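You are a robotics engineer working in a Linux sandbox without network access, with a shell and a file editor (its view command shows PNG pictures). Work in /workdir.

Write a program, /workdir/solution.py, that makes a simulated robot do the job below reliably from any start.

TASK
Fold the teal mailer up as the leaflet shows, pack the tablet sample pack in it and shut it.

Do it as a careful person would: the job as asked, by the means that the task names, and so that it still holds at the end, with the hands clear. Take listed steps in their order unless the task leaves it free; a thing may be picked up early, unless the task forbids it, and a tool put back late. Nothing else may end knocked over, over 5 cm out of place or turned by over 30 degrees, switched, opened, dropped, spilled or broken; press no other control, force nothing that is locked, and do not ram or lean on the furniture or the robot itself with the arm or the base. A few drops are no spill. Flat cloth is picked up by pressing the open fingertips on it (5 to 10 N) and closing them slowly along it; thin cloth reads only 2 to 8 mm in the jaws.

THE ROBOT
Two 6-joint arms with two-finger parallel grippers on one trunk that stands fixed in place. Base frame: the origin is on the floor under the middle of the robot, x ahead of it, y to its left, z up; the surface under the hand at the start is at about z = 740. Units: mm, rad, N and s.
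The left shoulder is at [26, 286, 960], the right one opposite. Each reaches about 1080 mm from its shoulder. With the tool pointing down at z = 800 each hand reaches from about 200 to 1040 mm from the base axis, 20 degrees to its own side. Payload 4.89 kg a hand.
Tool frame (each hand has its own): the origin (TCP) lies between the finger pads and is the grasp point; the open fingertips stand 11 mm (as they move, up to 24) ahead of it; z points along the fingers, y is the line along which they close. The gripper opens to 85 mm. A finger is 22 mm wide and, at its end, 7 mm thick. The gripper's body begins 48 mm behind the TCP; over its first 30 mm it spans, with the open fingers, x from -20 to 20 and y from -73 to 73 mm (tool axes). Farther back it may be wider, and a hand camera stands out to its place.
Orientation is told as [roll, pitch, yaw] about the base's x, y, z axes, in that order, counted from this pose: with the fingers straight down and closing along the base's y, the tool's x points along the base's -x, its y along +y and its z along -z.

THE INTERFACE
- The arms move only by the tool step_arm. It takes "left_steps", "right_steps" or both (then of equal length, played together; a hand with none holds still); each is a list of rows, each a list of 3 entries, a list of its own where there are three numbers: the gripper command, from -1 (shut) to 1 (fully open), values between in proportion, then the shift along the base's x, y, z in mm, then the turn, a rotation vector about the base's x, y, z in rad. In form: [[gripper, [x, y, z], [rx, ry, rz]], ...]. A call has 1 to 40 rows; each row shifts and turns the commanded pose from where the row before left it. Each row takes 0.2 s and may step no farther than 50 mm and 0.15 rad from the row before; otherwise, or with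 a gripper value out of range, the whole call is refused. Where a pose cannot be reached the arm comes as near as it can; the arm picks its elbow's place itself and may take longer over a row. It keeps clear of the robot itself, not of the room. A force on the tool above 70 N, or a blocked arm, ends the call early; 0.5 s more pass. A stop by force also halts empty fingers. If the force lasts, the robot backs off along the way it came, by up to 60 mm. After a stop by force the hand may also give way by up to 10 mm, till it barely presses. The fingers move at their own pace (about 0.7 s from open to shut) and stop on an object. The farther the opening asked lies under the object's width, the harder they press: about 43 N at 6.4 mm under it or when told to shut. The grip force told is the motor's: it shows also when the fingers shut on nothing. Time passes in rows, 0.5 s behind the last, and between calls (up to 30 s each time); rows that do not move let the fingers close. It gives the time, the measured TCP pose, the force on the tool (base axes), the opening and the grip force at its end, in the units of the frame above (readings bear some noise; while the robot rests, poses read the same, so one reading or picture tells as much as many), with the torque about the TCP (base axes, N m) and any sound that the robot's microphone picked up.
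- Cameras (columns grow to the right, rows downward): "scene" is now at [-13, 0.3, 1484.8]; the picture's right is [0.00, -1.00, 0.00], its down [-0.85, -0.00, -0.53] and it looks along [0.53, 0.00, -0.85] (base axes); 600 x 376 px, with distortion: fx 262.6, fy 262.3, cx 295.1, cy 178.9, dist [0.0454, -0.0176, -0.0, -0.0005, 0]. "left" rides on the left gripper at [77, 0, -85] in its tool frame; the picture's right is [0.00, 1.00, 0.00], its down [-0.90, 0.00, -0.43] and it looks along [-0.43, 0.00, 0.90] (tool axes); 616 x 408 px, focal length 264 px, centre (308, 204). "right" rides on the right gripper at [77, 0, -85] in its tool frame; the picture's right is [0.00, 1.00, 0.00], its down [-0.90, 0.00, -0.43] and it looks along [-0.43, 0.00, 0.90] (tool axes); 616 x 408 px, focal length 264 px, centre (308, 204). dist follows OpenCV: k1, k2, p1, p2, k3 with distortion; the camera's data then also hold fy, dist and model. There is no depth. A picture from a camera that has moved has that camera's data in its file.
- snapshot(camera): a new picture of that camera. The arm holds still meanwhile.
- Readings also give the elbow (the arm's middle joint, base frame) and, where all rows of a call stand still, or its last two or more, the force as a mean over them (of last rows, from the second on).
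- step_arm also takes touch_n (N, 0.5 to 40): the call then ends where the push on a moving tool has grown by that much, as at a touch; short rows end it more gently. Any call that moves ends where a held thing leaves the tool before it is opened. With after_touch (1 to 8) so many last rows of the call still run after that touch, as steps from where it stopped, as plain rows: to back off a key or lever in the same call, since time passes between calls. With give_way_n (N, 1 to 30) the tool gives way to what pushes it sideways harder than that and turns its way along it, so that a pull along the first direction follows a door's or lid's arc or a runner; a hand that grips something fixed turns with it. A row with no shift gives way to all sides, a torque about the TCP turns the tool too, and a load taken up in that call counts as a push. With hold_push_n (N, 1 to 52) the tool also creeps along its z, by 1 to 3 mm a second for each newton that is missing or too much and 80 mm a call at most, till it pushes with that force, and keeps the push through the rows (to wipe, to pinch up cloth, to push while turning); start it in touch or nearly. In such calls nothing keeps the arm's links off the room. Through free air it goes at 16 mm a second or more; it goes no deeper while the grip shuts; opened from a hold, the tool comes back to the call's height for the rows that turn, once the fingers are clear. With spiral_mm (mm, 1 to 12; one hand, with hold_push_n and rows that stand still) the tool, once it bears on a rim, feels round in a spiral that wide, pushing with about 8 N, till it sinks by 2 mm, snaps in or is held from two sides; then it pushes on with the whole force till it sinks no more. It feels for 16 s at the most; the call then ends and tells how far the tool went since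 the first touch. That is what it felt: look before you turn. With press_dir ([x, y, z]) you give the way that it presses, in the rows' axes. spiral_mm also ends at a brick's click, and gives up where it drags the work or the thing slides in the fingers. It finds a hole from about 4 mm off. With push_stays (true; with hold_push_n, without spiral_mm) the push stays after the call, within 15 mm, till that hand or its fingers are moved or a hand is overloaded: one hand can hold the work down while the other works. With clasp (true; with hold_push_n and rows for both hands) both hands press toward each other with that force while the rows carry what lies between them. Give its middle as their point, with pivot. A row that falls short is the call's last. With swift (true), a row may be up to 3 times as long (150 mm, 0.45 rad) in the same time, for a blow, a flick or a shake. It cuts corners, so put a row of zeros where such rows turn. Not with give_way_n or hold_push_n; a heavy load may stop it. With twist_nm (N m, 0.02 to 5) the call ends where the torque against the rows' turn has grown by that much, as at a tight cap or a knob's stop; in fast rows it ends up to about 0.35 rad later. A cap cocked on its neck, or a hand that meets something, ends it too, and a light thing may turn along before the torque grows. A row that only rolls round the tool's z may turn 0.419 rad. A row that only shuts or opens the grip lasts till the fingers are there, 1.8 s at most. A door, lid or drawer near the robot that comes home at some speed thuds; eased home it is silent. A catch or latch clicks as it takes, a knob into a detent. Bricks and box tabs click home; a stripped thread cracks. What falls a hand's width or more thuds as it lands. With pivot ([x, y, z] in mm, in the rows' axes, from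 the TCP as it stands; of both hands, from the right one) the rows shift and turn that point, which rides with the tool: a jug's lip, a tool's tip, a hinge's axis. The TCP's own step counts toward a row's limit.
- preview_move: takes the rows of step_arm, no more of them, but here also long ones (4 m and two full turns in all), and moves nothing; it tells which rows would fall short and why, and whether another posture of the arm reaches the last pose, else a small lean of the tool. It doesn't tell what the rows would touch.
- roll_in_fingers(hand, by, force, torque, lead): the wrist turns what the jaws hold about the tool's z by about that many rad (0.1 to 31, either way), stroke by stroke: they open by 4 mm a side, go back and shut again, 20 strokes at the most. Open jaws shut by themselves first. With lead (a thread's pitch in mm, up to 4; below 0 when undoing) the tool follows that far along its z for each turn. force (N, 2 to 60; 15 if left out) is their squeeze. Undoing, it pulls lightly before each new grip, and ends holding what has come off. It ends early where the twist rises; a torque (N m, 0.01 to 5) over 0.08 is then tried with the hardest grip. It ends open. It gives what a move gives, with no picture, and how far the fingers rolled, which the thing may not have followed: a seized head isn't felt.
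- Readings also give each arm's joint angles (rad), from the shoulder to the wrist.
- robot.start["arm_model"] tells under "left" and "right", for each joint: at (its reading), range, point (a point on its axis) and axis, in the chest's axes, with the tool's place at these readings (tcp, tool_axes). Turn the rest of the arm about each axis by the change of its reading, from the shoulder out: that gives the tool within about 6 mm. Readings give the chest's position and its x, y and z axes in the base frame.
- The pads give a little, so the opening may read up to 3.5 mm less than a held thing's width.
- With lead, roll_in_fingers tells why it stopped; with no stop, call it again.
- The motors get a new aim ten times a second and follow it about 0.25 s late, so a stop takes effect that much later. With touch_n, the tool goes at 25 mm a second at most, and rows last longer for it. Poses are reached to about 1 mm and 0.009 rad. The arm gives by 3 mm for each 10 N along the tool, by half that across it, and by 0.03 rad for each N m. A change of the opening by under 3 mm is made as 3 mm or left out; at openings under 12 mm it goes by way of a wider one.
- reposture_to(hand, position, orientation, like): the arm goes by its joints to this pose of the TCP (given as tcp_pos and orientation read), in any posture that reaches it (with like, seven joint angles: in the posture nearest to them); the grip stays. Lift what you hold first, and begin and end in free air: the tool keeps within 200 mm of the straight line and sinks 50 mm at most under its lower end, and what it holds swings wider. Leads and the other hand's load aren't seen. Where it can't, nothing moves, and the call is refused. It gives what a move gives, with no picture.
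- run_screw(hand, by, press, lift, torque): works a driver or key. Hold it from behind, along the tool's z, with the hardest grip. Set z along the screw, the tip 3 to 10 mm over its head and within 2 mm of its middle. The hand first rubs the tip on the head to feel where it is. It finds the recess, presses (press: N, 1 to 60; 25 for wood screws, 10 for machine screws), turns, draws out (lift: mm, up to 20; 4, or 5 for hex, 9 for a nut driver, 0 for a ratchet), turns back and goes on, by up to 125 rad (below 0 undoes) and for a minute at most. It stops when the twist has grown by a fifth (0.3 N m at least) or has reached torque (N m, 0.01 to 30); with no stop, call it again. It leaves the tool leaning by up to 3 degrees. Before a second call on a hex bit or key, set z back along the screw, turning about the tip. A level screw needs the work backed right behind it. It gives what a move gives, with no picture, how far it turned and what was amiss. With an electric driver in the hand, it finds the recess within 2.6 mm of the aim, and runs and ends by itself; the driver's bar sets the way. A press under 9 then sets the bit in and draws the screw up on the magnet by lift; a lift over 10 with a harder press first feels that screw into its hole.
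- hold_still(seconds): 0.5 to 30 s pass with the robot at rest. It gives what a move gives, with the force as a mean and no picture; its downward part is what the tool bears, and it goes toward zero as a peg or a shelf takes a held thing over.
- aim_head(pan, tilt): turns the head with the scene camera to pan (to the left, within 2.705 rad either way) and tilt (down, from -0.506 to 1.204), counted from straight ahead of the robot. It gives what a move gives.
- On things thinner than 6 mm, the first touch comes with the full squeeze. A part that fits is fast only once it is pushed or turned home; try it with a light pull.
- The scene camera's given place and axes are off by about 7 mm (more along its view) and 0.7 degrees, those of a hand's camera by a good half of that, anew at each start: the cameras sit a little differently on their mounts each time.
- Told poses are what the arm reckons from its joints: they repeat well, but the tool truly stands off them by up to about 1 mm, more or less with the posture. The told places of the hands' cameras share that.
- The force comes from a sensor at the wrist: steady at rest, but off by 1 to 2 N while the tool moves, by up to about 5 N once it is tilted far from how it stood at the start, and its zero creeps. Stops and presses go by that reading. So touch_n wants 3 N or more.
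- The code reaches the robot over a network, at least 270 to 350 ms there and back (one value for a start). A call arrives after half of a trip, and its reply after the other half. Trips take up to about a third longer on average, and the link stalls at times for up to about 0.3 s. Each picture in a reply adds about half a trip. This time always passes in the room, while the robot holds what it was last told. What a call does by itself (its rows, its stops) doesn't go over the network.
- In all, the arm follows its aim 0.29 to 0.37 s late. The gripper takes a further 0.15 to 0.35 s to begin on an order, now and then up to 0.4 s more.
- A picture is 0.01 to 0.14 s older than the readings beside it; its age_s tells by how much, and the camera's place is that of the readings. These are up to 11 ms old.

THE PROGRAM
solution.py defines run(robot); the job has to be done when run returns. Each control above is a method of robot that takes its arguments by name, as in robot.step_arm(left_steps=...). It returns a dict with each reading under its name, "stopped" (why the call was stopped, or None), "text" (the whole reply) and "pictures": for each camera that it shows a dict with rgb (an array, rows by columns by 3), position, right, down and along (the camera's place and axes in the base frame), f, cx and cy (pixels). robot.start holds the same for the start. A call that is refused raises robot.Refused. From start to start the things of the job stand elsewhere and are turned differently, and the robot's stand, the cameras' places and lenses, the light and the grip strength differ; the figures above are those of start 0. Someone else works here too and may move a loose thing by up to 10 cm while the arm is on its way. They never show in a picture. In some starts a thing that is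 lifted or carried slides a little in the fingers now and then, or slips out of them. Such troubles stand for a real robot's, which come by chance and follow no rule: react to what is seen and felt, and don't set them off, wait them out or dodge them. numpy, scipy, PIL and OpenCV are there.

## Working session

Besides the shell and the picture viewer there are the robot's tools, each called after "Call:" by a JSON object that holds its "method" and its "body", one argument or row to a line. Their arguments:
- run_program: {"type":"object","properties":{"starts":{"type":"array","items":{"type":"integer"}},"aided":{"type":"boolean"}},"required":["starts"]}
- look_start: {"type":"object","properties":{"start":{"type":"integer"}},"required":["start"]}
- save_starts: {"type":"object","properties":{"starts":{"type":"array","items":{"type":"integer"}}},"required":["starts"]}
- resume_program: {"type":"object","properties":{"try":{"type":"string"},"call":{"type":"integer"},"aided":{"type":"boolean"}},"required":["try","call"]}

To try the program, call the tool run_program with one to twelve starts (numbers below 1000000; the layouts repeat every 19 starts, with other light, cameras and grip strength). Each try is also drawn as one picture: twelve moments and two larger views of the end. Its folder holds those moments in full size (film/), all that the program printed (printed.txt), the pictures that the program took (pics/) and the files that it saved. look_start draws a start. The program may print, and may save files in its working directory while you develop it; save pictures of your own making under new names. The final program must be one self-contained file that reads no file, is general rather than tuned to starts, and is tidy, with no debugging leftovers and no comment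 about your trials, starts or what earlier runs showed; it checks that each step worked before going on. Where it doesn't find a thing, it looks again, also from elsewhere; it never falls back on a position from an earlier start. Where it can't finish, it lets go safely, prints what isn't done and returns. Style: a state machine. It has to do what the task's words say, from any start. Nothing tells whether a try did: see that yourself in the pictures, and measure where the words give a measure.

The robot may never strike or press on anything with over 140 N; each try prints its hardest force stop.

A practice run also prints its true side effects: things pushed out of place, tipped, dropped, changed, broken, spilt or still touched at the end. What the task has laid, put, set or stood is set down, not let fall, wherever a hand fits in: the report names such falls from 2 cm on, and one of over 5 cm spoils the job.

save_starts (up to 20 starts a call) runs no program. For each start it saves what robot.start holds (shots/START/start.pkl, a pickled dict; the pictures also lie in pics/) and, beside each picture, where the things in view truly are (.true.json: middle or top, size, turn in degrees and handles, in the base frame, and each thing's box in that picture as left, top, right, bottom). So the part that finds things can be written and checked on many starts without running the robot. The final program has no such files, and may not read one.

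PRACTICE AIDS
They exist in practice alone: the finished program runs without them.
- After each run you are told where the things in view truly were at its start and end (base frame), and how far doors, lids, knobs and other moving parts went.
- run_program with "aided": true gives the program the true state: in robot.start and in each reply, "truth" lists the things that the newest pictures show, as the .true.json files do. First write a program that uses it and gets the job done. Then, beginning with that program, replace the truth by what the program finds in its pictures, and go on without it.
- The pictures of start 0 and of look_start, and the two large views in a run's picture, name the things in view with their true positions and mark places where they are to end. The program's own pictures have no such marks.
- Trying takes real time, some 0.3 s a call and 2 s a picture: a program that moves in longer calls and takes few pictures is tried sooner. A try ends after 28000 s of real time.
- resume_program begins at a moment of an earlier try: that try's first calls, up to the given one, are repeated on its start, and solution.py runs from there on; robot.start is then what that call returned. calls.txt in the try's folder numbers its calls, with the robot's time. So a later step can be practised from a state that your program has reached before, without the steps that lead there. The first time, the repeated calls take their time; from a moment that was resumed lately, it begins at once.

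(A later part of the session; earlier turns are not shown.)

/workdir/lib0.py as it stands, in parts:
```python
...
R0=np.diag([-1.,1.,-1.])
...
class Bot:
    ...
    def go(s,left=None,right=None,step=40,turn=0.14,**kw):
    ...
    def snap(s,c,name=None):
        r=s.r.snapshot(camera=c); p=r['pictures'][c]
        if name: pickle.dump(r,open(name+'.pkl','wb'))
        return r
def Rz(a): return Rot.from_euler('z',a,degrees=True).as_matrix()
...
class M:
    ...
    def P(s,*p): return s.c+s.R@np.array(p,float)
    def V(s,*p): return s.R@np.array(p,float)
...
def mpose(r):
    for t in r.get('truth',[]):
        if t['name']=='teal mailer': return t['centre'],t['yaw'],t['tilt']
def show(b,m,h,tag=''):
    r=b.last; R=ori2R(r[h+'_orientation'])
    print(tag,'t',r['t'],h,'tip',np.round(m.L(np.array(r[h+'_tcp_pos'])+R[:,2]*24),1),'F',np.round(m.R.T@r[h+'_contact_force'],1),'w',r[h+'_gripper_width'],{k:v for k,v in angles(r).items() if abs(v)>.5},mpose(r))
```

```bash
cd /workdir; sed -n '/^def run/,$p' runs/008_start0/solution.py; cat runs/008_start0/printed.txt | cut -c1-220 | tail -20;  sed -n '/^def run/,$p' runs/007_start0/solution.py; cat tmp/top.py
```

```text
def run(robot):
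    b=Bot(robot); m=M([462,-131.3],-57.9)
    zl=(sind(35),0,-cosd(35)); xl=(-1,0,0)
    t=3
    zr=(0,sind(t),-cosd(t)); xr=(1,0,0)
    sg=np.sign(frame(zr,xr)[1,1])
    off=(0,-sg*12,23.5); g=24/42.5-1
    T=lambda v,z,u=26:m.tip((u,v,z),zr,xr,g,off)
    b.go(left=[m.tip((-50,10,20),zl,xl),m.tip((20,10,20),zl,xl),m.tip((20,10,11),zl,xl)],right=[T(-118,10)])
    b.go(left=[(None,)]*4,hold_push_n=40,push_stays=True,press_dir=[0,0,-1]); show(b,m,'left','hold')
    def arc(a,push,z0=0): return T(-56.5-(55-push)*cosd(a),z0+55*sind(a))
    for push in (8,11):
        b.go(right=[T(-117,8),T(-116,-0.6),(None,),(None,),(None,),arc(0,push,-.6)],step=3); show(b,m,'right','edge')
        for a in (7,12,17,22,30,45):
            b.go(right=[arc(a,push)],step=2.5); show(b,m,'right','up %d'%a)
            if angles(b.last)['front wall']<a/2-2: break
        else: break
    else: return
    b.go(right=[T(-115,40),T(-122,8)],step=15); show(b,m,'right','release')
    b.sync('left')
    b.go(left=[m.tip((20,10,20),zl,xl),m.tip((-50,0,20),zl,xl),m.tip((-50,0,11),zl,xl)])
    b.go(left=[(None,)]*4,hold_push_n=40,push_stays=True,press_dir=[0,0,-1]); show(b,m,'left','hold')
    for a in (90,120,150,170):
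        if a<=90: w=T(-56.5-55*cosd(a)-1.5,30,40)
        else: w=T(-56.5-40*cosd(a)-1.5*sind(a),1.5+40*sind(a)-1.5*cosd(a),40)
        b.go(right=([T(-115,8,40),T(-100,15,40)] if a==90 else [T(-58,40,40)] if a>90 else [])+[w,(None,),(None,),(None,)],step=15); show(b,m,'right','push %d'%a)
        b.go(right=([T(-58,45,40)] if a>90 else [])+[T(-112,25,40)],step=25); show(b,m,'right','release')
    b.last=robot.hold_still(seconds=3); show(b,m,'left','wait')
edge t 12.4 right tip [ 26.9 -98.    0.4] F [  3.3 -19.4   7.7] w 26.1 {} ([463.0, -131.0, 741.0], -58.0, 0)
stopped stopped in row 3 (right hand): the held thing left the tool; the commanded pose is now the measured one
up 7 t 14.4 right tip [ 26.6 -97.8   4.7] F [ 0.6 -4.4 -0.2] w 23.8 {'front wall': 4.4} ([463.0, -131.0, 741.0], -58.0, 0)
up 12 t 16.2 right tip [ 26.9 -95.9   9.6] F [  5.4 -18.    0.7] w 25.4 {'front wall': 9.6} ([464.0, -131.0, 741.0], -58.0, 0)
up 17 t 17.5 right tip [ 26.6 -94.9  14.3] F [  5.5 -16.4   0.6] w 25.0 {'front wall': 14.6} ([464.0, -131.0, 741.0], -58.0, 0)
up 22 t 18.9 right tip [ 26.6 -93.   19.6] F [  5.  -15.9   0.3] w 25.0 {'front wall': 20.4} ([464.0, -131.0, 741.0], -58.0, 0)
up 30 t 20.5 right tip [ 26.4 -89.7  27.1] F [  3.4 -15.1   3.1] w 25.0 {'front wall': 29.2} ([464.0, -131.0, 741.0], -58.0, 0)
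up 45 t 22.7 right tip [ 26.5 -80.1  39.7] F [  2.2 -11.9   6. ] w 24.6 {'front wall': 45.7} ([464.0, -131.0, 741.0], -58.0, 0)
release t 24.7 right tip [  26.  -108.1    9.3] F [ 0.9 -0.9  2.7] w 23.0 {'front wall': 10.9} ([464.0, -131.0, 741.0], -58.0, 0)
hold t 28.2 left tip [-43.8  -1.    9.5] F [12.8 -1.1 39.3] w 0.0 {'front wall': 10.1, 'left outer wall': 0.9, 'left back ear': 1.3} ([445.0, -112.0, 741.0], -55.0, 0)
stopped stopped in row 6 (left hand): the force on the tool passed its limit at 70 N (the readings are from after the stop); the commanded pose is now the measured one
push 90 t 30.1 right tip [ 40.5 -92.8  13. ] F [0.5 0.3 0.6] w 22.6 {'front wall': 18.1, 'left outer wall': 0.7, 'left back ear': 1.2, 'right outer wall': 0.6} ([449.0, -107.0, 741.0], -51.0, 0)
release t 31.3 right tip [ 40.  -99.7  25.2] F [ 0.8 -0.5  0.1] w 22.6 {'front wall': 18.0, 'left outer wall': 0.7, 'left back ear': 1.2, 'right outer wall': 0.6} ([449.0, -107.0, 741.0], -51.0, 0)
push 120 t 34.1 right tip [ 39.1 -26.4  36.8] F [ 0.1 -0.6  0.6] w 22.6 {'right outer wall': 0.6, 'left outer wall': 0.7, 'front wall': 18.0, 'left back ear': 1.2} ([449.0, -107.0, 741.0], -51.0, 0)
release t 35.8 right tip [ 39.9 -99.9  25.4] F [ 0.1 -0.3  1. ] w 22.6 {'front wall': 18.0, 'left outer wall': 0.7, 'left back ear': 1.2, 'right outer wall': 0.6} ([449.0, -107.0, 741.0], -51.0, 0)
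push 150 t 38.8 right tip [ 39.5 -10.6  23.3] F [ 0.2 -0.6  1. ] w 22.6 {'right outer wall': 0.6, 'left outer wall': 0.7, 'front wall': 18.0, 'left back ear': 1.2} ([449.0, -107.0, 741.0], -51.0, 0)
release t 40.8 right tip [  39.6 -100.5   25.4] F [ 0.2 -0.2  0.4] w 22.6 {'front wall': 18.0, 'left outer wall': 0.7, 'left back ear': 1.2, 'right outer wall': 0.6} ([449.0, -107.0, 741.0], -51.0, 0)
push 170 t 43.9 right tip [39.5 -5.3 10.9] F [ 0.3 -0.7  0.6] w 22.6 {'right outer wall': 0.6, 'left outer wall': 0.7, 'front wall': 18.0, 'left back ear': 1.2} ([449.0, -107.0, 741.0], -51.0, 0)
release t 46.1 right tip [  39.6 -100.1   25.7] F [0.5 0.2 0.4] w 22.6 {'front wall': 18.0, 'left outer wall': 0.7, 'left back ear': 1.2, 'right outer wall': 0.6} ([449.0, -107.0, 741.0], -51.0, 0)
wait t 49.9 left tip [-45.9   0.9   9.9] F [-0.6  0.1  2.5] w 0.0 {'front wall': 18.0, 'left outer wall': 0.7, 'left back ear': 1.2, 'right outer wall': 0.6} ([449.0, -107.0, 741.0], -51.0, 0)
def run(robot):
    b=Bot(robot); m=M([462,-131.3],-57.9)
    t=5
    zr=(0,sind(t),-cosd(t)); xr=(1,0,0)
    sg=np.sign(frame(zr,xr)[1,1])
    off=(0,-sg*15,23.2); g=30/42.5-1
    T=lambda v,z:m.tip((50,v,z),zr,xr,g,off)
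    def arc(a,push,z0=0): return T(-56.5-(55-push)*cosd(a),z0+55*sind(a))
    for push in (4,6):
        b.go(right=[T(-117,8),T(-116,-0.6),(None,),(None,),(None,),arc(0,push,-.6)],step=3); show(b,m,'right','edge')
        for a in (5,10,15,22,30,45):
            b.go(right=[arc(a,push)],step=2); show(b,m,'right','up %d'%a)
            if angles(b.last)['front wall']<a/2-2: break
        else: break
    else: return
    b.go(right=[T(-115,40),T(-122,8)],step=15); show(b,m,'right','release')
    for a in (90,120,150,170):
        if a<=90: w=T(-56.5-55*cosd(a)-1.5,30)
        else: w=T(-56.5-40*cosd(a)-1.5*sind(a),1.5+40*sind(a)-1.5*cosd(a))
        b.go(right=([T(-110,15)] if a==90 else [T(-58,40)] if a>90 else [])+[w,(None,),(None,),(None,)],step=15); show(b,m,'right','push %d'%a)
        b.go(right=([T(-58,45)] if a>90 else [])+[T(-112,25)],step=25); show(b,m,'right','release')
    b.last=robot.hold_still(seconds=3); show(b,m,'left','wait')
import cv2,numpy as np,pickle,json
def proj(p,X):
    d=X-np.array(p['position']); z=d@p['along']; x=d@p['right']/z; y=d@p['down']/z
    if 'dist' in p:
        k1,k2,p1,p2,k3=p['dist']; r=x*x+y*y; f=1+k1*r+k2*r*r+k3*r**3
        x,y=x*f+2*p1*x*y+p2*(r+2*x*x),y*f+p1*(r+2*y*y)+2*p2*x*y
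    return p['f']*x+p['cx'],p.get('fy',p['f'])*y+p['cy']
S=.36
y,x=np.meshgrid(np.arange(500,-750,-1/S),np.arange(1150,150,-1/S))
X=np.stack([x,y,x*0+740],-1)
ims=[]
for s in range(19):
    p=pickle.load(open(f'shots/{s}/start.pkl','rb'))['pictures']['scene']
    a,b=proj(p,X)
    im=cv2.remap(p['rgb'][:,:,::-1].copy(),a.astype('f4'),b.astype('f4'),cv2.INTER_LINEAR)
    for xx in range(200,1150,200): cv2.line(im,(0,int((1150-xx)*S)),(999,int((1150-xx)*S)),(0,0,0),1); cv2.putText(im,str(xx),(0,int((1150-xx)*S)),0,.4,(0,0,255),1)
    for yy in range(-600,500,200): cv2.line(im,(int((500-yy)*S),0),(int((500-yy)*S),999),(0,0,0) if yy else (0,0,255),1)
    cv2.putText(im,str(s),(10,30),0,1,(0,0,255),2); ims.append(im)
    for c in('scene','left','right'):
        for t in json.load(open(f'shots/{s}/pics/000_{c}.true.json'))['things']:
            if 'leaflet' in t['name'] and c=='scene': print(s,t['centre'],t['yaw'])
ims.append(im*0)
cv2.imwrite('tmp/a.png',np.vstack([np.hstack(ims[i:i+4]) for i in range(0,20,4)]))
```

```bash
cd /workdir; cat > tmp/e1.py <<'EOF'
def run(robot):
    import time
    t0=time.time()
    b=Bot(robot); c,yaw,_=mpose(robot.start); m=M(c,yaw)
    mid=m.P(0,45,0)
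    D=lambda a:Rz(a)@R0
    park={'left':np.array([420,430,1050.]),'right':np.array([420,-520,1050.])}
    b.go(left=[(park['left'],D(0))],right=[(park['right'],D(0))],step=50)
    b.snap('scene','sc')
    for i,a in enumerate((-90,0,90)):
        b.go(right=[(mid+[0,0,300-60*(a==0)],D(a))],step=50,turn=.149); b.snap('right','r%d'%i)
    print('clock',time.time()-t0,b.last['t'])
    cand=[(u,v) for u in range(-190,200,20) for v in (-30,0,30)]+[(u,v) for u in range(-60,61,20) for v in(-85,85,140,170,200,245)]
    cand=[q for q in cand if min(abs(abs(q[0])-h) for h in(90,151))>15]
    turn=50
    best=None
    for p in cand:
        for q in cand:
            d=m.V(p[0]-q[0],p[1]-q[1],0); L=np.linalg.norm(d); ang=np.degrees(np.arctan2(d[1],d[0]))
            cost=abs(ang-(90-turn/2))+abs(L-300)*.2+np.hypot((p[0]+q[0])/2,(p[1]+q[1])/2-45)*.2
            if best is None or cost<best[0]: best=(cost,p,q)
    _,p,q=best; print(best)
    def W(pt,a,z,sh=0): 
        return (mid+Rz(a)@(m.P(*pt,0)-mid)+[0,0,z+23.6]+np.array([0,-30,0])*sh,D(a-turn/2),-1)
    b.go(left=[W(p,0,120),W(p,0,15),(None,),W(p,0,-2),(None,)],right=[W(q,0,120),W(q,0,15),(None,),W(q,0,-2),(None,)],step=50,turn=.149)
    show(b,m,'left','press'); show(b,m,'right','press')
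    for k in range(2):
        aa=np.linspace(k*turn/2,(k+1)*turn/2,6)[1:]
        b.go(left=[W(p,a,-2,a/turn) for a in aa],right=[W(q,a,-2,a/turn) for a in aa],step=50,turn=.149)
        show(b,m,'left','turn'); show(b,m,'right','turn')
    b.go(left=[W(p,turn,40,1)],right=[W(q,turn,40,1)],step=20); b.snap('scene','sc2')
    print('want',mid+Rz(turn)@(m.c-mid)+[0,-30,0],yaw+turn,mpose(b.last))
    print('clock',time.time()-t0,b.last['t'])
EOF
cat lib0.py tmp/e1.py > solution.py
```

```text
(no output)
```

Call:
{"method": "run_program", "body": {
  "starts": [1,7,9,12],
  "aided": true
}}

```text
start 1: the program ran to its end; ended at 24 s after 13 calls; force stops 3, the hardest at 70 N; side effects: none; picture: runs/015_start1/film.png
truly, at the start (base frame, mm): teal mailer middle [445.0, -94.0, 741.0], turned 177.0 degrees; tablet sample pack middle [346.0, 159.0, 754.0], turned 46.0 degrees; teal mailer inside top [445.0, -98.0, 743.0], turned 177.0 degrees; teal mailer left lid wing middle [539.0, -266.0, 741.0], turned to 0.0 degrees (shut 90.0, open 0.0); teal mailer tuck flap middle [434.0, -339.0, 741.0], turned to -0.0 degrees (shut 90.0, open 0.0); teal mailer lid middle [437.0, -260.0, 741.0], turned to -0.0 degrees (shut 90.0, open 0.0); teal mailer left back ear middle [556.0, -181.0, 741.0], turned to 0.0 degrees (shut 90.0, open 0.0); teal mailer back wall middle [441.0, -178.0, 741.0], turned to -0.0 degrees (shut 90.0, open 0.0); yellow plug middle [420.0, -444.0, 747.0], turned 0.0 degrees; teal mailer right lid wing middle [335.0, -257.0, 741.0], turned to 0.0 degrees (shut 90.0, open 0.0); green plug middle [340.0, -444.0, 747.0], turned 0.0 degrees; teal mailer left outer wall middle [566.0, -99.0, 741.0], turned to -0.0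 degrees (shut 90.0, open 0.0); red plug middle [380.0, -488.0, 747.0], turned 0.0 degrees; teal mailer left wall top middle [597.0, -100.0, 741.0], turned to 0.0 degrees (shut 90.0, open 0.0); teal mailer left inner wall middle [627.0, -102.0, 741.0], turned to 0.0 degrees (shut 90.0, open 0.0); teal mailer right back ear middle [327.0, -171.0, 741.0], turned to 0.0 degrees (shut 90.0, open 0.0)
truly, at the end (base frame, mm): teal mailer middle [430.0, -103.0, 742.0], turned -174.0 degrees; tablet sample pack middle [346.0, 159.0, 754.0], turned 46.0 degrees; teal mailer inside top [430.0, -107.0, 743.0], turned -174.0 degrees; teal mailer front wall middle [422.0, -19.0, 742.0], turned to 0.0 degrees (shut 90.0, open 0.0); teal mailer tuck flap middle [454.0, -347.0, 742.0], turned to 0.7 degrees (shut 90.0, open 0.0); teal mailer lid middle [446.0, -268.0, 742.0], turned to 0.0 degrees (shut 90.0, open 0.0); teal mailer left lid wing middle [548.0, -260.0, 742.0], turned to 0.5 degrees (shut 90.0, open 0.0); teal mailer right front ear middle [307.0, -32.0, 742.0], turned to 0.3 degrees (shut 90.0, open 0.0); teal mailer left front ear middle [536.0, -9.0, 742.0], turned to 0.2 degrees (shut 90.0, open 0.0); teal mailer right outer wall middle [309.0, -115.0, 742.0], turned to 0.1 degrees (shut 90.0, open 0.0); teal mailer back wall middle [438.0, -187.0, 742.0], turned to -0.0 degrees (shut 90.0, open 0.0); yellow plug middle [420.0, -444.0, 747.0], turned 0.0 degrees; teal mailer right lid wing middle [344.0, -280.0, 742.0], turned to 1.1 degrees (shut 90.0, open 0.0); teal mailer left outer wall middle [550.0, -91.0, 742.0], turned to 0.1 degrees (shut 90.0, open 0.0); teal mailer left back ear middle [552.0, -174.0, 742.0], turned to 0.2 degrees (shut 90.0, open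 0.0); teal mailer right wall top middle [279.0, -118.0, 742.0], turned to -0.0 degrees (shut 90.0, open 0.0)
truly, parts that move: teal mailer left lid wing turns from 90 (shut) to 0 (open) degrees: 0 at the start, 0 to 0.5 on the way, 0.5 at the end; teal mailer tuck flap turns from 90 (shut) to 0 (open) degrees: -0 at the start, -0 to 0.7 on the way, 0.7 at the end; teal mailer lid turns from 90 (shut) to 0 (open) degrees: -0 at the start, -0 to -0 on the way, 0 at the end; teal mailer left back ear turns from 90 (shut) to 0 (open) degrees: 0 at the start, 0 to 0.2 on the way, 0.2 at the end; teal mailer back wall turns from 90 (shut) to 0 (open) degrees: -0 at the start, -0.1 to -0 on the way, -0 at the end; teal mailer right lid wing turns from 90 (shut) to 0 (open) degrees: 0 at the start, 0 to 1.1 on the way, 1.1 at the end; teal mailer left outer wall turns from 90 (shut) to 0 (open) degrees: -0 at the start, -0 to 0.2 on the way, 0.1 at the end; teal mailer left wall top turns from 90 (shut) to 0 (open) degrees: 0 at the start, 0 to 0 on the way, -0 at the end
clock 29.072582960128784 13.4
(np.float64(5.180238562182444), (-60, -85), (60, 200))
stopped stopped in row 20 (right hand): the force on the tool passed its limit at 70 N (the readings are from after the stop); the commanded pose is now the measured one
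press t 18.9 left tip [-59.8 -84.8   2.9] F [ 0.7 -0.6  3.4] w 0.0 {'tuck flap': 0.6} ([445.0, -94.0, 742.0], 177.0, 0)
press t 18.9 right tip [ 60.4 199.8   3. ] F [-0.7 -0.4  2.6] w 5.3 {'tuck flap': 0.6} ([445.0, -94.0, 742.0], 177.0, 0)
stopped stopped in row 4 (right hand): the force on the tool passed its limit at 70 N (the readings are from after the stop); the commanded pose is now the measured one
turn t 20.4 left tip [-44.  -87.8   4. ] F [-1.7  0.1  0.9] w 0.0 {'tuck flap': 0.7, 'right lid wing': 1.0} ([437.0, -95.0, 742.0], -180.0, 0)
turn t 20.4 right tip [ 39.  210.5   2.7] F [0.  1.3 1.7] w 0.0 {'tuck flap': 0.7, 'right lid wing': 1.0} ([437.0, -95.0, 742.0], -180.0, 0)
stopped stopped in row 5 (right hand): the force on the tool passed its limit at 70 N (the readings are from after the stop); the commanded pose is now the measured one
turn t 22.1 left tip [ -3.6 -79.8   3.7] F [-1.8  0.2  0.5] w 0.0 {'tuck flap': 0.7, 'right lid wing': 1.1} ([430.0, -103.0, 742.0], -174.0, 0)
turn t 22.1 right tip [-11.8 222.5   2.4] F [0.3 0.8 4. ] w 0.0 {'tuck flap': 0.7, 'right lid wing': 1.1} ([430.0, -103.0, 742.0], -174.0, 0)
stopped stopped in row 3 (right hand): the held thing left the tool; the commanded pose is now the measured one
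want [ 409.7339654  -138.24840286  740.        ] 227.0 ([430.0, -103.0, 742.0], -174.0, 0)
clock 67.52677130699158 23.6

start 7: the program ran to its end; ended at 25 s after 13 calls; force stops 2, the hardest at 70 N; side effects: none; picture: runs/015_start7/film.png
truly, at the start (base frame, mm): teal mailer middle [457.0, -170.0, 741.0], turned -108.0 degrees; tablet sample pack middle [594.0, 111.0, 754.0], turned 74.0 degrees; teal mailer inside top [461.0, -171.0, 743.0], turned -108.0 degrees; teal mailer right lid wing middle [587.0, -318.0, 741.0], turned to 0.0 degrees (shut 90.0, open 0.0); teal mailer tuck flap middle [691.0, -244.0, 741.0], turned to -0.0 degrees (shut 90.0, open 0.0); yellow plug middle [520.0, -494.0, 747.0], turned 0.0 degrees; teal mailer lid middle [616.0, -220.0, 741.0], turned to -0.0 degrees (shut 90.0, open 0.0); teal mailer right back ear middle [502.0, -304.0, 741.0], turned to 0.0 degrees (shut 90.0, open 0.0); red plug middle [480.0, -538.0, 747.0], turned 0.0 degrees; green plug middle [440.0, -494.0, 747.0], turned 0.0 degrees; teal mailer back wall middle [538.0, -195.0, 741.0], turned to -0.0 degrees (shut 90.0, open 0.0); teal mailer left lid wing middle [648.0, -123.0, 741.0], turned to 0.0 degrees (shut 90.0, open 0.0); teal mailer right wall top middle [412.0, -315.0, 741.0], turned to 0.0 degrees (shut 90.0, open 0.0); teal mailer right inner wall middle [403.0, -344.0, 741.0], turned to 0.0 degrees (shut 90.0, open 0.0); teal mailer right outer wall middle [421.0, -285.0, 741.0], turned to -0.0 degrees (shut 90.0, open 0.0); teal mailer left inner wall middle [512.0, 4.0, 741.0], turned to 0.0 degrees (shut 90.0, open 0.0)
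truly, at the end (base frame, mm): teal mailer middle [450.0, -184.0, 742.0], turned -101.0 degrees; tablet sample pack middle [594.0, 111.0, 754.0], turned 74.0 degrees; teal mailer inside top [454.0, -185.0, 743.0], turned -101.0 degrees; teal mailer left front ear middle [390.0, -56.0, 742.0], turned to 0.0 degrees (shut 90.0, open 0.0); teal mailer right back ear middle [510.0, -312.0, 742.0], turned to 0.2 degrees (shut 90.0, open 0.0); teal mailer right lid wing middle [596.0, -316.0, 742.0], turned to 0.0 degrees (shut 90.0, open 0.0); teal mailer left outer wall middle [472.0, -65.0, 742.0], turned to 0.0 degrees (shut 90.0, open 0.0); teal mailer left wall top middle [478.0, -35.0, 742.0], turned to -0.2 degrees (shut 90.0, open 0.0); teal mailer front wall middle [368.0, -169.0, 742.0], turned to 0.2 degrees (shut 90.0, open 0.0); teal mailer right wall top middle [422.0, -334.0, 742.0], turned to 1.3 degrees (shut 90.0, open 0.0); teal mailer left inner wall middle [484.0, -5.0, 742.0], turned to 0.1 degrees (shut 90.0, open 0.0); teal mailer right outer wall middle [428.0, -303.0, 741.0], turned to -0.0 degrees (shut 90.0, open 0.0); teal mailer right inner wall middle [417.0, -363.0, 742.0], turned to -0.0 degrees (shut 90.0, open 0.0); yellow plug middle [520.0, -494.0, 747.0], turned 0.0 degrees; teal mailer back wall middle [533.0, -200.0, 741.0], turned to 0.0 degrees (shut 90.0, open 0.0); teal mailer left back ear middle [552.0, -87.0, 742.0], turned to 0.0 degrees (shut 90.0, open 0.0)
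truly, parts that move: teal mailer right lid wing turns from 90 (shut) to 0 (open) degrees: 0 at the start, 0 to 0 on the way, 0 at the end; teal mailer tuck flap turns from 90 (shut) to 0 (open) degrees: -0 at the start, -0 to -0 on the way, -0 at the end; teal mailer lid turns from 90 (shut) to 0 (open) degrees: -0 at the start, -0 to -0 on the way, -0 at the end; teal mailer right back ear turns from 90 (shut) to 0 (open) degrees: 0 at the start, 0 to 0.2 on the way, 0.2 at the end; teal mailer back wall turns from 90 (shut) to 0 (open) degrees: -0 at the start, -0 to -0 on the way, 0 at the end; teal mailer left lid wing turns from 90 (shut) to 0 (open) degrees: 0 at the start, 0 to 0 on the way, 0 at the end; teal mailer right wall top turns from 90 (shut) to 0 (open) degrees: 0 at the start, 0 to 1.3 on the way, 1.3 at the end; teal mailer right inner wall turns from 90 (shut) to 0 (open) degrees: 0 at the start, 0 to 0 on the way, -0 at the end
clock 28.99017834663391 13.3
(np.float64(8.799763140153686), (-170, 30), (130, 0))
press t 18.9 left tip [-169.9   30.4    2.2] F [-1.2 -1.7  9.9] w 0.0 {'right wall top': 1.2, 'left inner wall': 0.6} ([458.0, -170.0, 742.0], -108.0, 0)
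press t 18.9 right tip [129.1   0.5   2.3] F [ 0.7 -1.3 15.6] w 0.0 {'right wall top': 1.2, 'left inner wall': 0.6} ([458.0, -170.0, 742.0], -108.0, 0)
stopped stopped in row 3 (right hand): the force on the tool passed its limit at 70 N (the readings are from after the stop); the commanded pose is now the measured one
turn t 20.2 left tip [-166.    19.7    2.4] F [-0.3 -2.1  4.8] w 0.0 {'right wall top': 1.3} ([454.0, -176.0, 741.0], -104.0, 0)
turn t 20.2 right tip [133.2  10.4   3. ] F [0.3 0.2 1.3] w 0.0 {'right wall top': 1.3} ([454.0, -176.0, 741.0], -104.0, 0)
stopped stopped in row 3 (right hand): the force on the tool passed its limit at 70 N (the readings are from after the stop); the commanded pose is now the measured one
turn t 21.6 left tip [-156.7    5.     2.9] F [ 0.6 -0.4  0.4] w 0.0 {'right wall top': 1.3} ([450.0, -184.0, 741.0], -101.0, 0)
turn t 21.6 right tip [137.3  24.9   2.8] F [-1.3  0.4  2.2] w 0.0 {'right wall top': 1.3} ([450.0, -184.0, 741.0], -101.0, 0)
want [ 461.63537891 -237.75213164  740.        ] -58.0 ([450.0, -184.0, 742.0], -101.0, 0)
clock 66.18134188652039 24.0

start 9: the program ran to its end; ended at 24 s after 13 calls; force stops 3, the hardest at 70 N; side effects: none; picture: runs/015_start9/film.png
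truly, at the start (base frame, mm): teal mailer middle [416.0, -155.0, 741.0], turned -73.0 degrees; tablet sample pack middle [496.0, 113.0, 754.0], turned 18.0 degrees; teal mailer inside top [420.0, -154.0, 743.0], turned -73.0 degrees; teal mailer right inner wall middle [468.0, -329.0, 741.0], turned to 0.0 degrees (shut 90.0, open 0.0); teal mailer right wall top middle [459.0, -300.0, 741.0], turned to 0.0 degrees (shut 90.0, open 0.0); teal mailer right back ear middle [528.0, -241.0, 741.0], turned to 0.0 degrees (shut 90.0, open 0.0); teal mailer right outer wall middle [451.0, -271.0, 741.0], turned to -0.0 degrees (shut 90.0, open 0.0); yellow plug middle [420.0, -444.0, 747.0], turned 0.0 degrees; teal mailer right lid wing middle [606.0, -204.0, 741.0], turned to 0.0 degrees (shut 90.0, open 0.0); teal mailer right front ear middle [370.0, -288.0, 741.0], turned to -0.0 degrees (shut 90.0, open 0.0); red plug middle [380.0, -488.0, 747.0], turned 0.0 degrees; green plug middle [340.0, -444.0, 747.0], turned 0.0 degrees; teal mailer left lid wing middle [547.0, -9.0, 741.0], turned to 0.0 degrees (shut 90.0, open 0.0); teal mailer back wall middle [496.0, -131.0, 741.0], turned to -0.0 degrees (shut 90.0, open 0.0); teal mailer left back ear middle [462.0, -21.0, 741.0], turned to 0.0 degrees (shut 90.0, open 0.0); teal mailer lid middle [575.0, -107.0, 741.0], turned to -0.0 degrees (shut 90.0, open 0.0)
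truly, at the end (base frame, mm): teal mailer middle [408.0, -159.0, 742.0], turned -68.0 degrees; tablet sample pack middle [496.0, 113.0, 754.0], turned 18.0 degrees; teal mailer inside top [412.0, -158.0, 743.0], turned -68.0 degrees; teal mailer right inner wall middle [476.0, -328.0, 742.0], turned to 0.2 degrees (shut 90.0, open 0.0); teal mailer left lid wing middle [525.0, -2.0, 742.0], turned to 0.4 degrees (shut 90.0, open 0.0); teal mailer right wall top middle [465.0, -300.0, 742.0], turned to -0.2 degrees (shut 90.0, open 0.0); teal mailer right outer wall middle [453.0, -271.0, 742.0], turned to 0.0 degrees (shut 90.0, open 0.0); teal mailer left back ear middle [442.0, -22.0, 742.0], turned to 0.3 degrees (shut 90.0, open 0.0); teal mailer lid middle [562.0, -97.0, 741.0], turned to 0.0 degrees (shut 90.0, open 0.0); teal mailer right back ear middle [528.0, -235.0, 742.0], turned to 0.0 degrees (shut 90.0, open 0.0); teal mailer back wall middle [486.0, -128.0, 742.0], turned to -0.0 degrees (shut 90.0, open 0.0); teal mailer tuck flap middle [635.0, -67.0, 742.0], turned to 0.3 degrees (shut 90.0, open 0.0); teal mailer right front ear middle [374.0, -297.0, 742.0], turned to 0.0 degrees (shut 90.0, open 0.0); yellow plug middle [420.0, -444.0, 747.0], turned 0.0 degrees; teal mailer left outer wall middle [363.0, -47.0, 742.0], turned to 0.0 degrees (shut 90.0, open 0.0); teal mailer left wall top middle [351.0, -18.0, 742.0], turned to -0.0 degrees (shut 90.0, open 0.0)
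truly, parts that move: teal mailer right inner wall turns from 90 (shut) to 0 (open) degrees: 0 at the start, 0 to 0.8 on the way, 0.2 at the end; teal mailer right wall top turns from 90 (shut) to 0 (open) degrees: 0 at the start, -0.8 to 0 on the way, -0.2 at the end; teal mailer right back ear turns from 90 (shut) to 0 (open) degrees: 0 at the start, 0 to 0 on the way, 0 at the end; teal mailer right outer wall turns from 90 (shut) to 0 (open) degrees: -0 at the start, -0 to 0.1 on the way, 0 at the end; teal mailer right lid wing turns from 90 (shut) to 0 (open) degrees: 0 at the start, 0 to 0.1 on the way, 0.1 at the end; teal mailer right front ear turns from 90 (shut) to 0 (open) degrees: -0 at the start, -0 to -0 on the way, 0 at the end; teal mailer left lid wing turns from 90 (shut) to 0 (open) degrees: 0 at the start, 0 to 0.4 on the way, 0.4 at the end; teal mailer back wall turns from 90 (shut) to 0 (open) degrees: -0 at the start, -0.1 to -0 on the way, -0 at the end
clock 29.183003902435303 13.8
(np.float64(14.03296168853704), (-60, 170), (170, -30))
stopped stopped in row 20 (right hand): the force on the tool passed its limit at 70 N (the readings are from after the stop); the commanded pose is now the measured one
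press t 19.3 left tip [-59.9 169.9   3. ] F [-1.1 -0.4  2.4] w 0.0 {'right inner wall': 0.8, 'right wall top': -0.8} ([416.0, -155.0, 742.0], -73.0, 0)
press t 19.3 right tip [170.2 -31.4   3.2] F [-0.1 -0.3  0.8] w 7.1 {'right inner wall': 0.8, 'right wall top': -0.8} ([416.0, -155.0, 742.0], -73.0, 0)
stopped stopped in row 3 (right hand): the force on the tool passed its limit at 70 N (the readings are from after the stop); the commanded pose is now the measured one
turn t 20.8 left tip [-65.9 165.    3.4] F [-0.7  0.2  0.7] w 0.0 {'right wall top': -0.6} ([412.0, -157.0, 742.0], -71.0, 0)
turn t 20.8 right tip [177.6 -17.1   3.1] F [ 0.8 -0.1  0. ] w 0.0 {'right wall top': -0.6} ([412.0, -157.0, 742.0], -71.0, 0)
stopped stopped in row 3 (right hand): the force on the tool passed its limit at 70 N (the readings are from after the stop); the commanded pose is now the measured one
turn t 22.1 left tip [-72.  156.8   3.4] F [-1.  -1.1  0.1] w 0.0 {} ([408.0, -159.0, 742.0], -68.0, 0)
turn t 22.1 right tip [182.1  -3.6   3.2] F [-0.5 -0.7  2.2] w 0.0 {} ([408.0, -159.0, 742.0], -68.0, 0)
stopped stopped in row 3 (right hand): the held thing left the tool; the commanded pose is now the measured one
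want [ 441.45081324 -213.26599169  740.        ] -23.0 ([408.0, -159.0, 742.0], -68.0, 0)
clock 63.60944652557373 23.6

start 12: the program ran to its end; ended at 26 s after 13 calls; force stops 2, the hardest at 70 N; side effects: none; picture: runs/015_start12/film.png
truly, at the start (base frame, mm): teal mailer middle [592.0, -79.0, 741.0], turned -7.0 degrees; tablet sample pack middle [735.0, 254.0, 754.0], turned 100.0 degrees; teal mailer inside top [593.0, -75.0, 743.0], turned -7.0 degrees; teal mailer front wall middle [582.0, -162.0, 741.0], turned to 0.0 degrees (shut 90.0, open 0.0); teal mailer right front ear middle [696.0, -175.0, 741.0], turned to -0.0 degrees (shut 90.0, open 0.0); teal mailer left front ear middle [469.0, -147.0, 741.0], turned to -0.0 degrees (shut 90.0, open 0.0); teal mailer right outer wall middle [713.0, -93.0, 741.0], turned to -0.0 degrees (shut 90.0, open 0.0); yellow plug middle [520.0, -394.0, 747.0], turned 0.0 degrees; teal mailer tuck flap middle [622.0, 164.0, 741.0], turned to -0.0 degrees (shut 90.0, open 0.0); teal mailer right wall top middle [743.0, -97.0, 741.0], turned to 0.0 degrees (shut 90.0, open 0.0); teal mailer right inner wall middle [773.0, -101.0, 741.0], turned to 0.0 degrees (shut 90.0, open 0.0); teal mailer left outer wall middle [472.0, -65.0, 741.0], turned to -0.0 degrees (shut 90.0, open 0.0); green plug middle [440.0, -394.0, 747.0], turned 0.0 degrees; red plug middle [480.0, -438.0, 747.0], turned 0.0 degrees; teal mailer back wall middle [602.0, 5.0, 741.0], turned to -0.0 degrees (shut 90.0, open 0.0); teal mailer left wall top middle [442.0, -61.0, 741.0], turned to 0.0 degrees (shut 90.0, open 0.0)
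truly, at the end (base frame, mm): teal mailer middle [600.0, -103.0, 742.0], turned 20.0 degrees; tablet sample pack middle [735.0, 254.0, 754.0], turned 100.0 degrees; teal mailer inside top [599.0, -100.0, 743.0], turned 20.0 degrees; teal mailer front wall middle [630.0, -182.0, 742.0], turned to -0.0 degrees (shut 90.0, open 0.0); teal mailer lid middle [542.0, 52.0, 742.0], turned to -0.0 degrees (shut 90.0, open 0.0); teal mailer tuck flap middle [514.0, 126.0, 742.0], turned to 0.3 degrees (shut 90.0, open 0.0); teal mailer left lid wing middle [446.0, 18.0, 742.0], turned to 0.4 degrees (shut 90.0, open 0.0); teal mailer right front ear middle [737.0, -141.0, 742.0], turned to 0.3 degrees (shut 90.0, open 0.0); teal mailer back wall middle [571.0, -25.0, 742.0], turned to -0.0 degrees (shut 90.0, open 0.0); teal mailer right lid wing middle [637.0, 89.0, 742.0], turned to 0.4 degrees (shut 90.0, open 0.0); teal mailer left front ear middle [522.0, -221.0, 742.0], turned to 0.2 degrees (shut 90.0, open 0.0); teal mailer left back ear middle [464.0, -66.0, 742.0], turned to 0.3 degrees (shut 90.0, open 0.0); teal mailer right outer wall middle [714.0, -61.0, 742.0], turned to 0.0 degrees (shut 90.0, open 0.0); teal mailer left outer wall middle [487.0, -146.0, 742.0], turned to 0.0 degrees (shut 90.0, open 0.0); teal mailer right back ear middle [679.0, 14.0, 742.0], turned to 0.3 degrees (shut 90.0, open 0.0); teal mailer right wall top middle [743.0, -50.0, 742.0], turned to 0.0 degrees (shut 90.0, open 0.0)
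truly, parts that move: teal mailer front wall turns from 90 (shut) to 0 (open) degrees: 0 at the start, 0 to 0 on the way, -0 at the end; teal mailer right front ear turns from 90 (shut) to 0 (open) degrees: -0 at the start, -0 to 0.3 on the way, 0.3 at the end; teal mailer left front ear turns from 90 (shut) to 0 (open) degrees: -0 at the start, -0 to 0.2 on the way, 0.2 at the end; teal mailer right outer wall turns from 90 (shut) to 0 (open) degrees: -0 at the start, -0 to -0 on the way, 0 at the end; teal mailer tuck flap turns from 90 (shut) to 0 (open) degrees: -0 at the start, -0 to 0.3 on the way, 0.3 at the end; teal mailer right wall top turns from 90 (shut) to 0 (open) degrees: 0 at the start, 0 to 0 on the way, 0 at the end; teal mailer right inner wall turns from 90 (shut) to 0 (open) degrees: 0 at the start, 0 to 0 on the way, 0 at the end; teal mailer left outer wall turns from 90 (shut) to 0 (open) degrees: -0 at the start, -0 to -0 on the way, 0 at the end
clock 27.864426374435425 13.7
(np.float64(4.943323898698653), (40, 200), (-60, -85))
stopped stopped in row 20 (right hand): the force on the tool passed its limit at 70 N (the readings are from after the stop); the commanded pose is now the measured one
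press t 19.3 left tip [ 39.7 199.6   2.9] F [-0.5  0.2  1.8] w 0.0 {} ([592.0, -79.0, 742.0], -7.0, 0)
press t 19.3 right tip [-62.  -85.1   3.2] F [-0.7 -1.4  3.3] w 5.1 {} ([592.0, -79.0, 742.0], -7.0, 0)
stopped stopped in row 5 (right hand): the force on the tool passed its limit at 70 N (the readings are from after the stop); the commanded pose is now the measured one
turn t 21.3 left tip [ -9.6 192.7   3. ] F [-2.8 -0.5  4. ] w 0.0 {} ([595.0, -87.0, 742.0], 3.0, 0)
turn t 21.3 right tip [ -12.1 -108.1    3. ] F [-0.6  0.2  4.8] w 0.0 {} ([595.0, -87.0, 742.0], 3.0, 0)
turn t 23.6 left tip [-86.  147.2   2.6] F [ 5.1  3.6 11.6] w 0.0 {} ([600.0, -103.0, 742.0], 20.0, 0)
turn t 23.6 right tip [  62.7 -115.2    2.6] F [-7.4 -3.2 17.9] w 0.0 {} ([600.0, -103.0, 742.0], 20.0, 0)
stopped stopped in row 3 (right hand): the held thing left the tool; the commanded pose is now the measured one
want [628.17404666 -97.24633975 740.        ] 43.0 ([600.0, -103.0, 742.0], 20.0, 0)
clock 74.52126669883728 25.1
```

```bash
cd /workdir; for d in $(ls -d runs/* | tail -4); do echo $d; cut -c1-200 $d/printed.txt; ls -l --time-style=full-iso $d | awk '{print $7,$9}' | tr '\n' ' '; done
```

```text
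runs/015_start1
clock 29.072582960128784 13.4
(np.float64(5.180238562182444), (-60, -85), (60, 200))
stopped stopped in row 20 (right hand): the force on the tool passed its limit at 70 N (the readings are from after the stop); the commanded pose is now the measured one
press t 18.9 left tip [-59.8 -84.8   2.9] F [ 0.7 -0.6  3.4] w 0.0 {'tuck flap': 0.6} ([445.0, -94.0, 742.0], 177.0, 0)
press t 18.9 right tip [ 60.4 199.8   3. ] F [-0.7 -0.4  2.6] w 5.3 {'tuck flap': 0.6} ([445.0, -94.0, 742.0], 177.0, 0)
stopped stopped in row 4 (right hand): the force on the tool passed its limit at 70 N (the readings are from after the stop); the commanded pose is now the measured one
turn t 20.4 left tip [-44.  -87.8   4. ] F [-1.7  0.1  0.9] w 0.0 {'tuck flap': 0.7, 'right lid wing': 1.0} ([437.0, -95.0, 742.0], -180.0, 0)
turn t 20.4 right tip [ 39.  210.5   2.7] F [0.  1.3 1.7] w 0.0 {'tuck flap': 0.7, 'right lid wing': 1.0} ([437.0, -95.0, 742.0], -180.0, 0)
stopped stopped in row 5 (right hand): the force on the tool passed its limit at 70 N (the readings are from after the stop); the commanded pose is now the measured one
turn t 22.1 left tip [ -3.6 -79.8   3.7] F [-1.8  0.2  0.5] w 0.0 {'tuck flap': 0.7, 'right lid wing': 1.1} ([430.0, -103.0, 742.0], -174.0, 0)
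turn t 22.1 right tip [-11.8 222.5   2.4] F [0.3 0.8 4. ] w 0.0 {'tuck flap': 0.7, 'right lid wing': 1.1} ([430.0, -103.0, 742.0], -174.0, 0)
stopped stopped in row 3 (right hand): the held thing left the tool; the commanded pose is now the measured one
want [ 409.7339654  -138.24840286  740.        ] 227.0 ([430.0, -103.0, 742.0], -174.0, 0)
clock 67.52677130699158 23.6
  00:00:00.000000000 calls.txt 11:29:48.089540658 film 00:00:00.000000000 film.png 11:29:35.018443238 pics 11:29:35.035057091 printed.txt 11:28:41.112567021 r0.pkl 11:28:48.920422972 r1.pkl 11:28:56.580811335 r2.pkl 11:28:33.334219845 sc.pkl 11:29:35.035057091 sc2.pkl 11:28:25.804983209 solution.py runs/015_start12
clock 27.864426374435425 13.7
(np.float64(4.943323898698653), (40, 200), (-60, -85))
stopped stopped in row 20 (right hand): the force on the tool passed its limit at 70 N (the readings are from after the stop); the commanded pose is now the measured one
press t 19.3 left tip [ 39.7 199.6   2.9] F [-0.5  0.2  1.8] w 0.0 {} ([592.0, -79.0, 742.0], -7.0, 0)
press t 19.3 right tip [-62.  -85.1   3.2] F [-0.7 -1.4  3.3] w 5.1 {} ([592.0, -79.0, 742.0], -7.0, 0)
stopped stopped in row 5 (right hand): the force on the tool passed its limit at 70 N (the readings are from after the stop); the commanded pose is now the measured one
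turn t 21.3 left tip [ -9.6 192.7   3. ] F [-2.8 -0.5  4. ] w 0.0 {} ([595.0, -87.0, 742.0], 3.0, 0)
turn t 21.3 right tip [ -12.1 -108.1    3. ] F [-0.6  0.2  4.8] w 0.0 {} ([595.0, -87.0, 742.0], 3.0, 0)
turn t 23.6 left tip [-86.  147.2   2.6] F [ 5.1  3.6 11.6] w 0.0 {} ([600.0, -103.0, 742.0], 20.0, 0)
turn t 23.6 right tip [  62.7 -115.2    2.6] F [-7.4 -3.2 17.9] w 0.0 {} ([600.0, -103.0, 742.0], 20.0, 0)
stopped stopped in row 3 (right hand): the held thing left the tool; the commanded pose is now the measured one
want [628.17404666 -97.24633975 740.        ] 43.0 ([600.0, -103.0, 742.0], 20.0, 0)
clock 74.52126669883728 25.1
  00:00:00.000000000 calls.txt 11:29:53.373540421 film 00:00:00.000000000 film.png 11:29:41.983623006 pics 11:29:42.000841182 printed.txt 11:28:40.702346245 r0.pkl 11:28:48.382959288 r1.pkl 11:28:55.344158492 r2.pkl 11:28:33.811604570 sc.pkl 11:29:42.000841182 sc2.pkl 11:28:26.211759940 solution.py runs/015_start7
clock 28.99017834663391 13.3
(np.float64(8.799763140153686), (-170, 30), (130, 0))
press t 18.9 left tip [-169.9   30.4    2.2] F [-1.2 -1.7  9.9] w 0.0 {'right wall top': 1.2, 'left inner wall': 0.6} ([458.0, -170.0, 742.0], -108.0, 0)
press t 18.9 right tip [129.1   0.5   2.3] F [ 0.7 -1.3 15.6] w 0.0 {'right wall top': 1.2, 'left inner wall': 0.6} ([458.0, -170.0, 742.0], -108.0, 0)
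stopped stopped in row 3 (right hand): the force on the tool passed its limit at 70 N (the readings are from after the stop); the commanded pose is now the measured one
turn t 20.2 left tip [-166.    19.7    2.4] F [-0.3 -2.1  4.8] w 0.0 {'right wall top': 1.3} ([454.0, -176.0, 741.0], -104.0, 0)
turn t 20.2 right tip [133.2  10.4   3. ] F [0.3 0.2 1.3] w 0.0 {'right wall top': 1.3} ([454.0, -176.0, 741.0], -104.0, 0)
stopped stopped in row 3 (right hand): the force on the tool passed its limit at 70 N (the readings are from after the stop); the commanded pose is now the measured one
turn t 21.6 left tip [-156.7    5.     2.9] F [ 0.6 -0.4  0.4] w 0.0 {'right wall top': 1.3} ([450.0, -184.0, 741.0], -101.0, 0)
turn t 21.6 right tip [137.3  24.9   2.8] F [-1.3  0.4  2.2] w 0.0 {'right wall top': 1.3} ([450.0, -184.0, 741.0], -101.0, 0)
want [ 461.63537891 -237.75213164  740.        ] -58.0 ([450.0, -184.0, 742.0], -101.0, 0)
clock 66.18134188652039 24.0
  00:00:00.000000000 calls.txt 11:29:46.037540750 film 00:00:00.000000000 film.png 11:29:33.667999041 pics 11:29:33.682988774 printed.txt 11:28:40.209033725 r0.pkl 11:28:48.112128577 r1.pkl 11:28:56.491599838 r2.pkl 11:28:33.077544027 sc.pkl 11:29:33.682988774 sc2.pkl 11:28:26.100960608 solution.py runs/015_start9
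clock 29.183003902435303 13.8
(np.float64(14.03296168853704), (-60, 170), (170, -30))
stopped stopped in row 20 (right hand): the force on the tool passed its limit at 70 N (the readings are from after the stop); the commanded pose is now the measured one
press t 19.3 left tip [-59.9 169.9   3. ] F [-1.1 -0.4  2.4] w 0.0 {'right inner wall': 0.8, 'right wall top': -0.8} ([416.0, -155.0, 742.0], -73.0, 0)
press t 19.3 right tip [170.2 -31.4   3.2] F [-0.1 -0.3  0.8] w 7.1 {'right inner wall': 0.8, 'right wall top': -0.8} ([416.0, -155.0, 742.0], -73.0, 0)
stopped stopped in row 3 (right hand): the force on the tool passed its limit at 70 N (the readings are from after the stop); the commanded pose is now the measured one
turn t 20.8 left tip [-65.9 165.    3.4] F [-0.7  0.2  0.7] w 0.0 {'right wall top': -0.6} ([412.0, -157.0, 742.0], -71.0, 0)
turn t 20.8 right tip [177.6 -17.1   3.1] F [ 0.8 -0.1  0. ] w 0.0 {'right wall top': -0.6} ([412.0, -157.0, 742.0], -71.0, 0)
stopped stopped in row 3 (right hand): the force on the tool passed its limit at 70 N (the readings are from after the stop); the commanded pose is now the measured one
turn t 22.1 left tip [-72.  156.8   3.4] F [-1.  -1.1  0.1] w 0.0 {} ([408.0, -159.0, 742.0], -68.0, 0)
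turn t 22.1 right tip [182.1  -3.6   3.2] F [-0.5 -0.7  2.2] w 0.0 {} ([408.0, -159.0, 742.0], -68.0, 0)
stopped stopped in row 3 (right hand): the held thing left the tool; the commanded pose is now the measured one
want [ 441.45081324 -213.26599169  740.        ] -23.0 ([408.0, -159.0, 742.0], -68.0, 0)
clock 63.60944652557373 23.6
  00:00:00.000000000 calls.txt 11:29:45.149540790 film 00:00:00.000000000 film.png 11:29:32.023832639 pics 11:29:32.040699633 printed.txt 11:28:41.793722250 r0.pkl 11:28:49.853340643 r1.pkl 11:28:57.614399661 r2.pkl 11:28:34.164717991 sc.pkl 11:29:32.040699633 sc2.pkl 11:28:27.293920587 solution.py 
```

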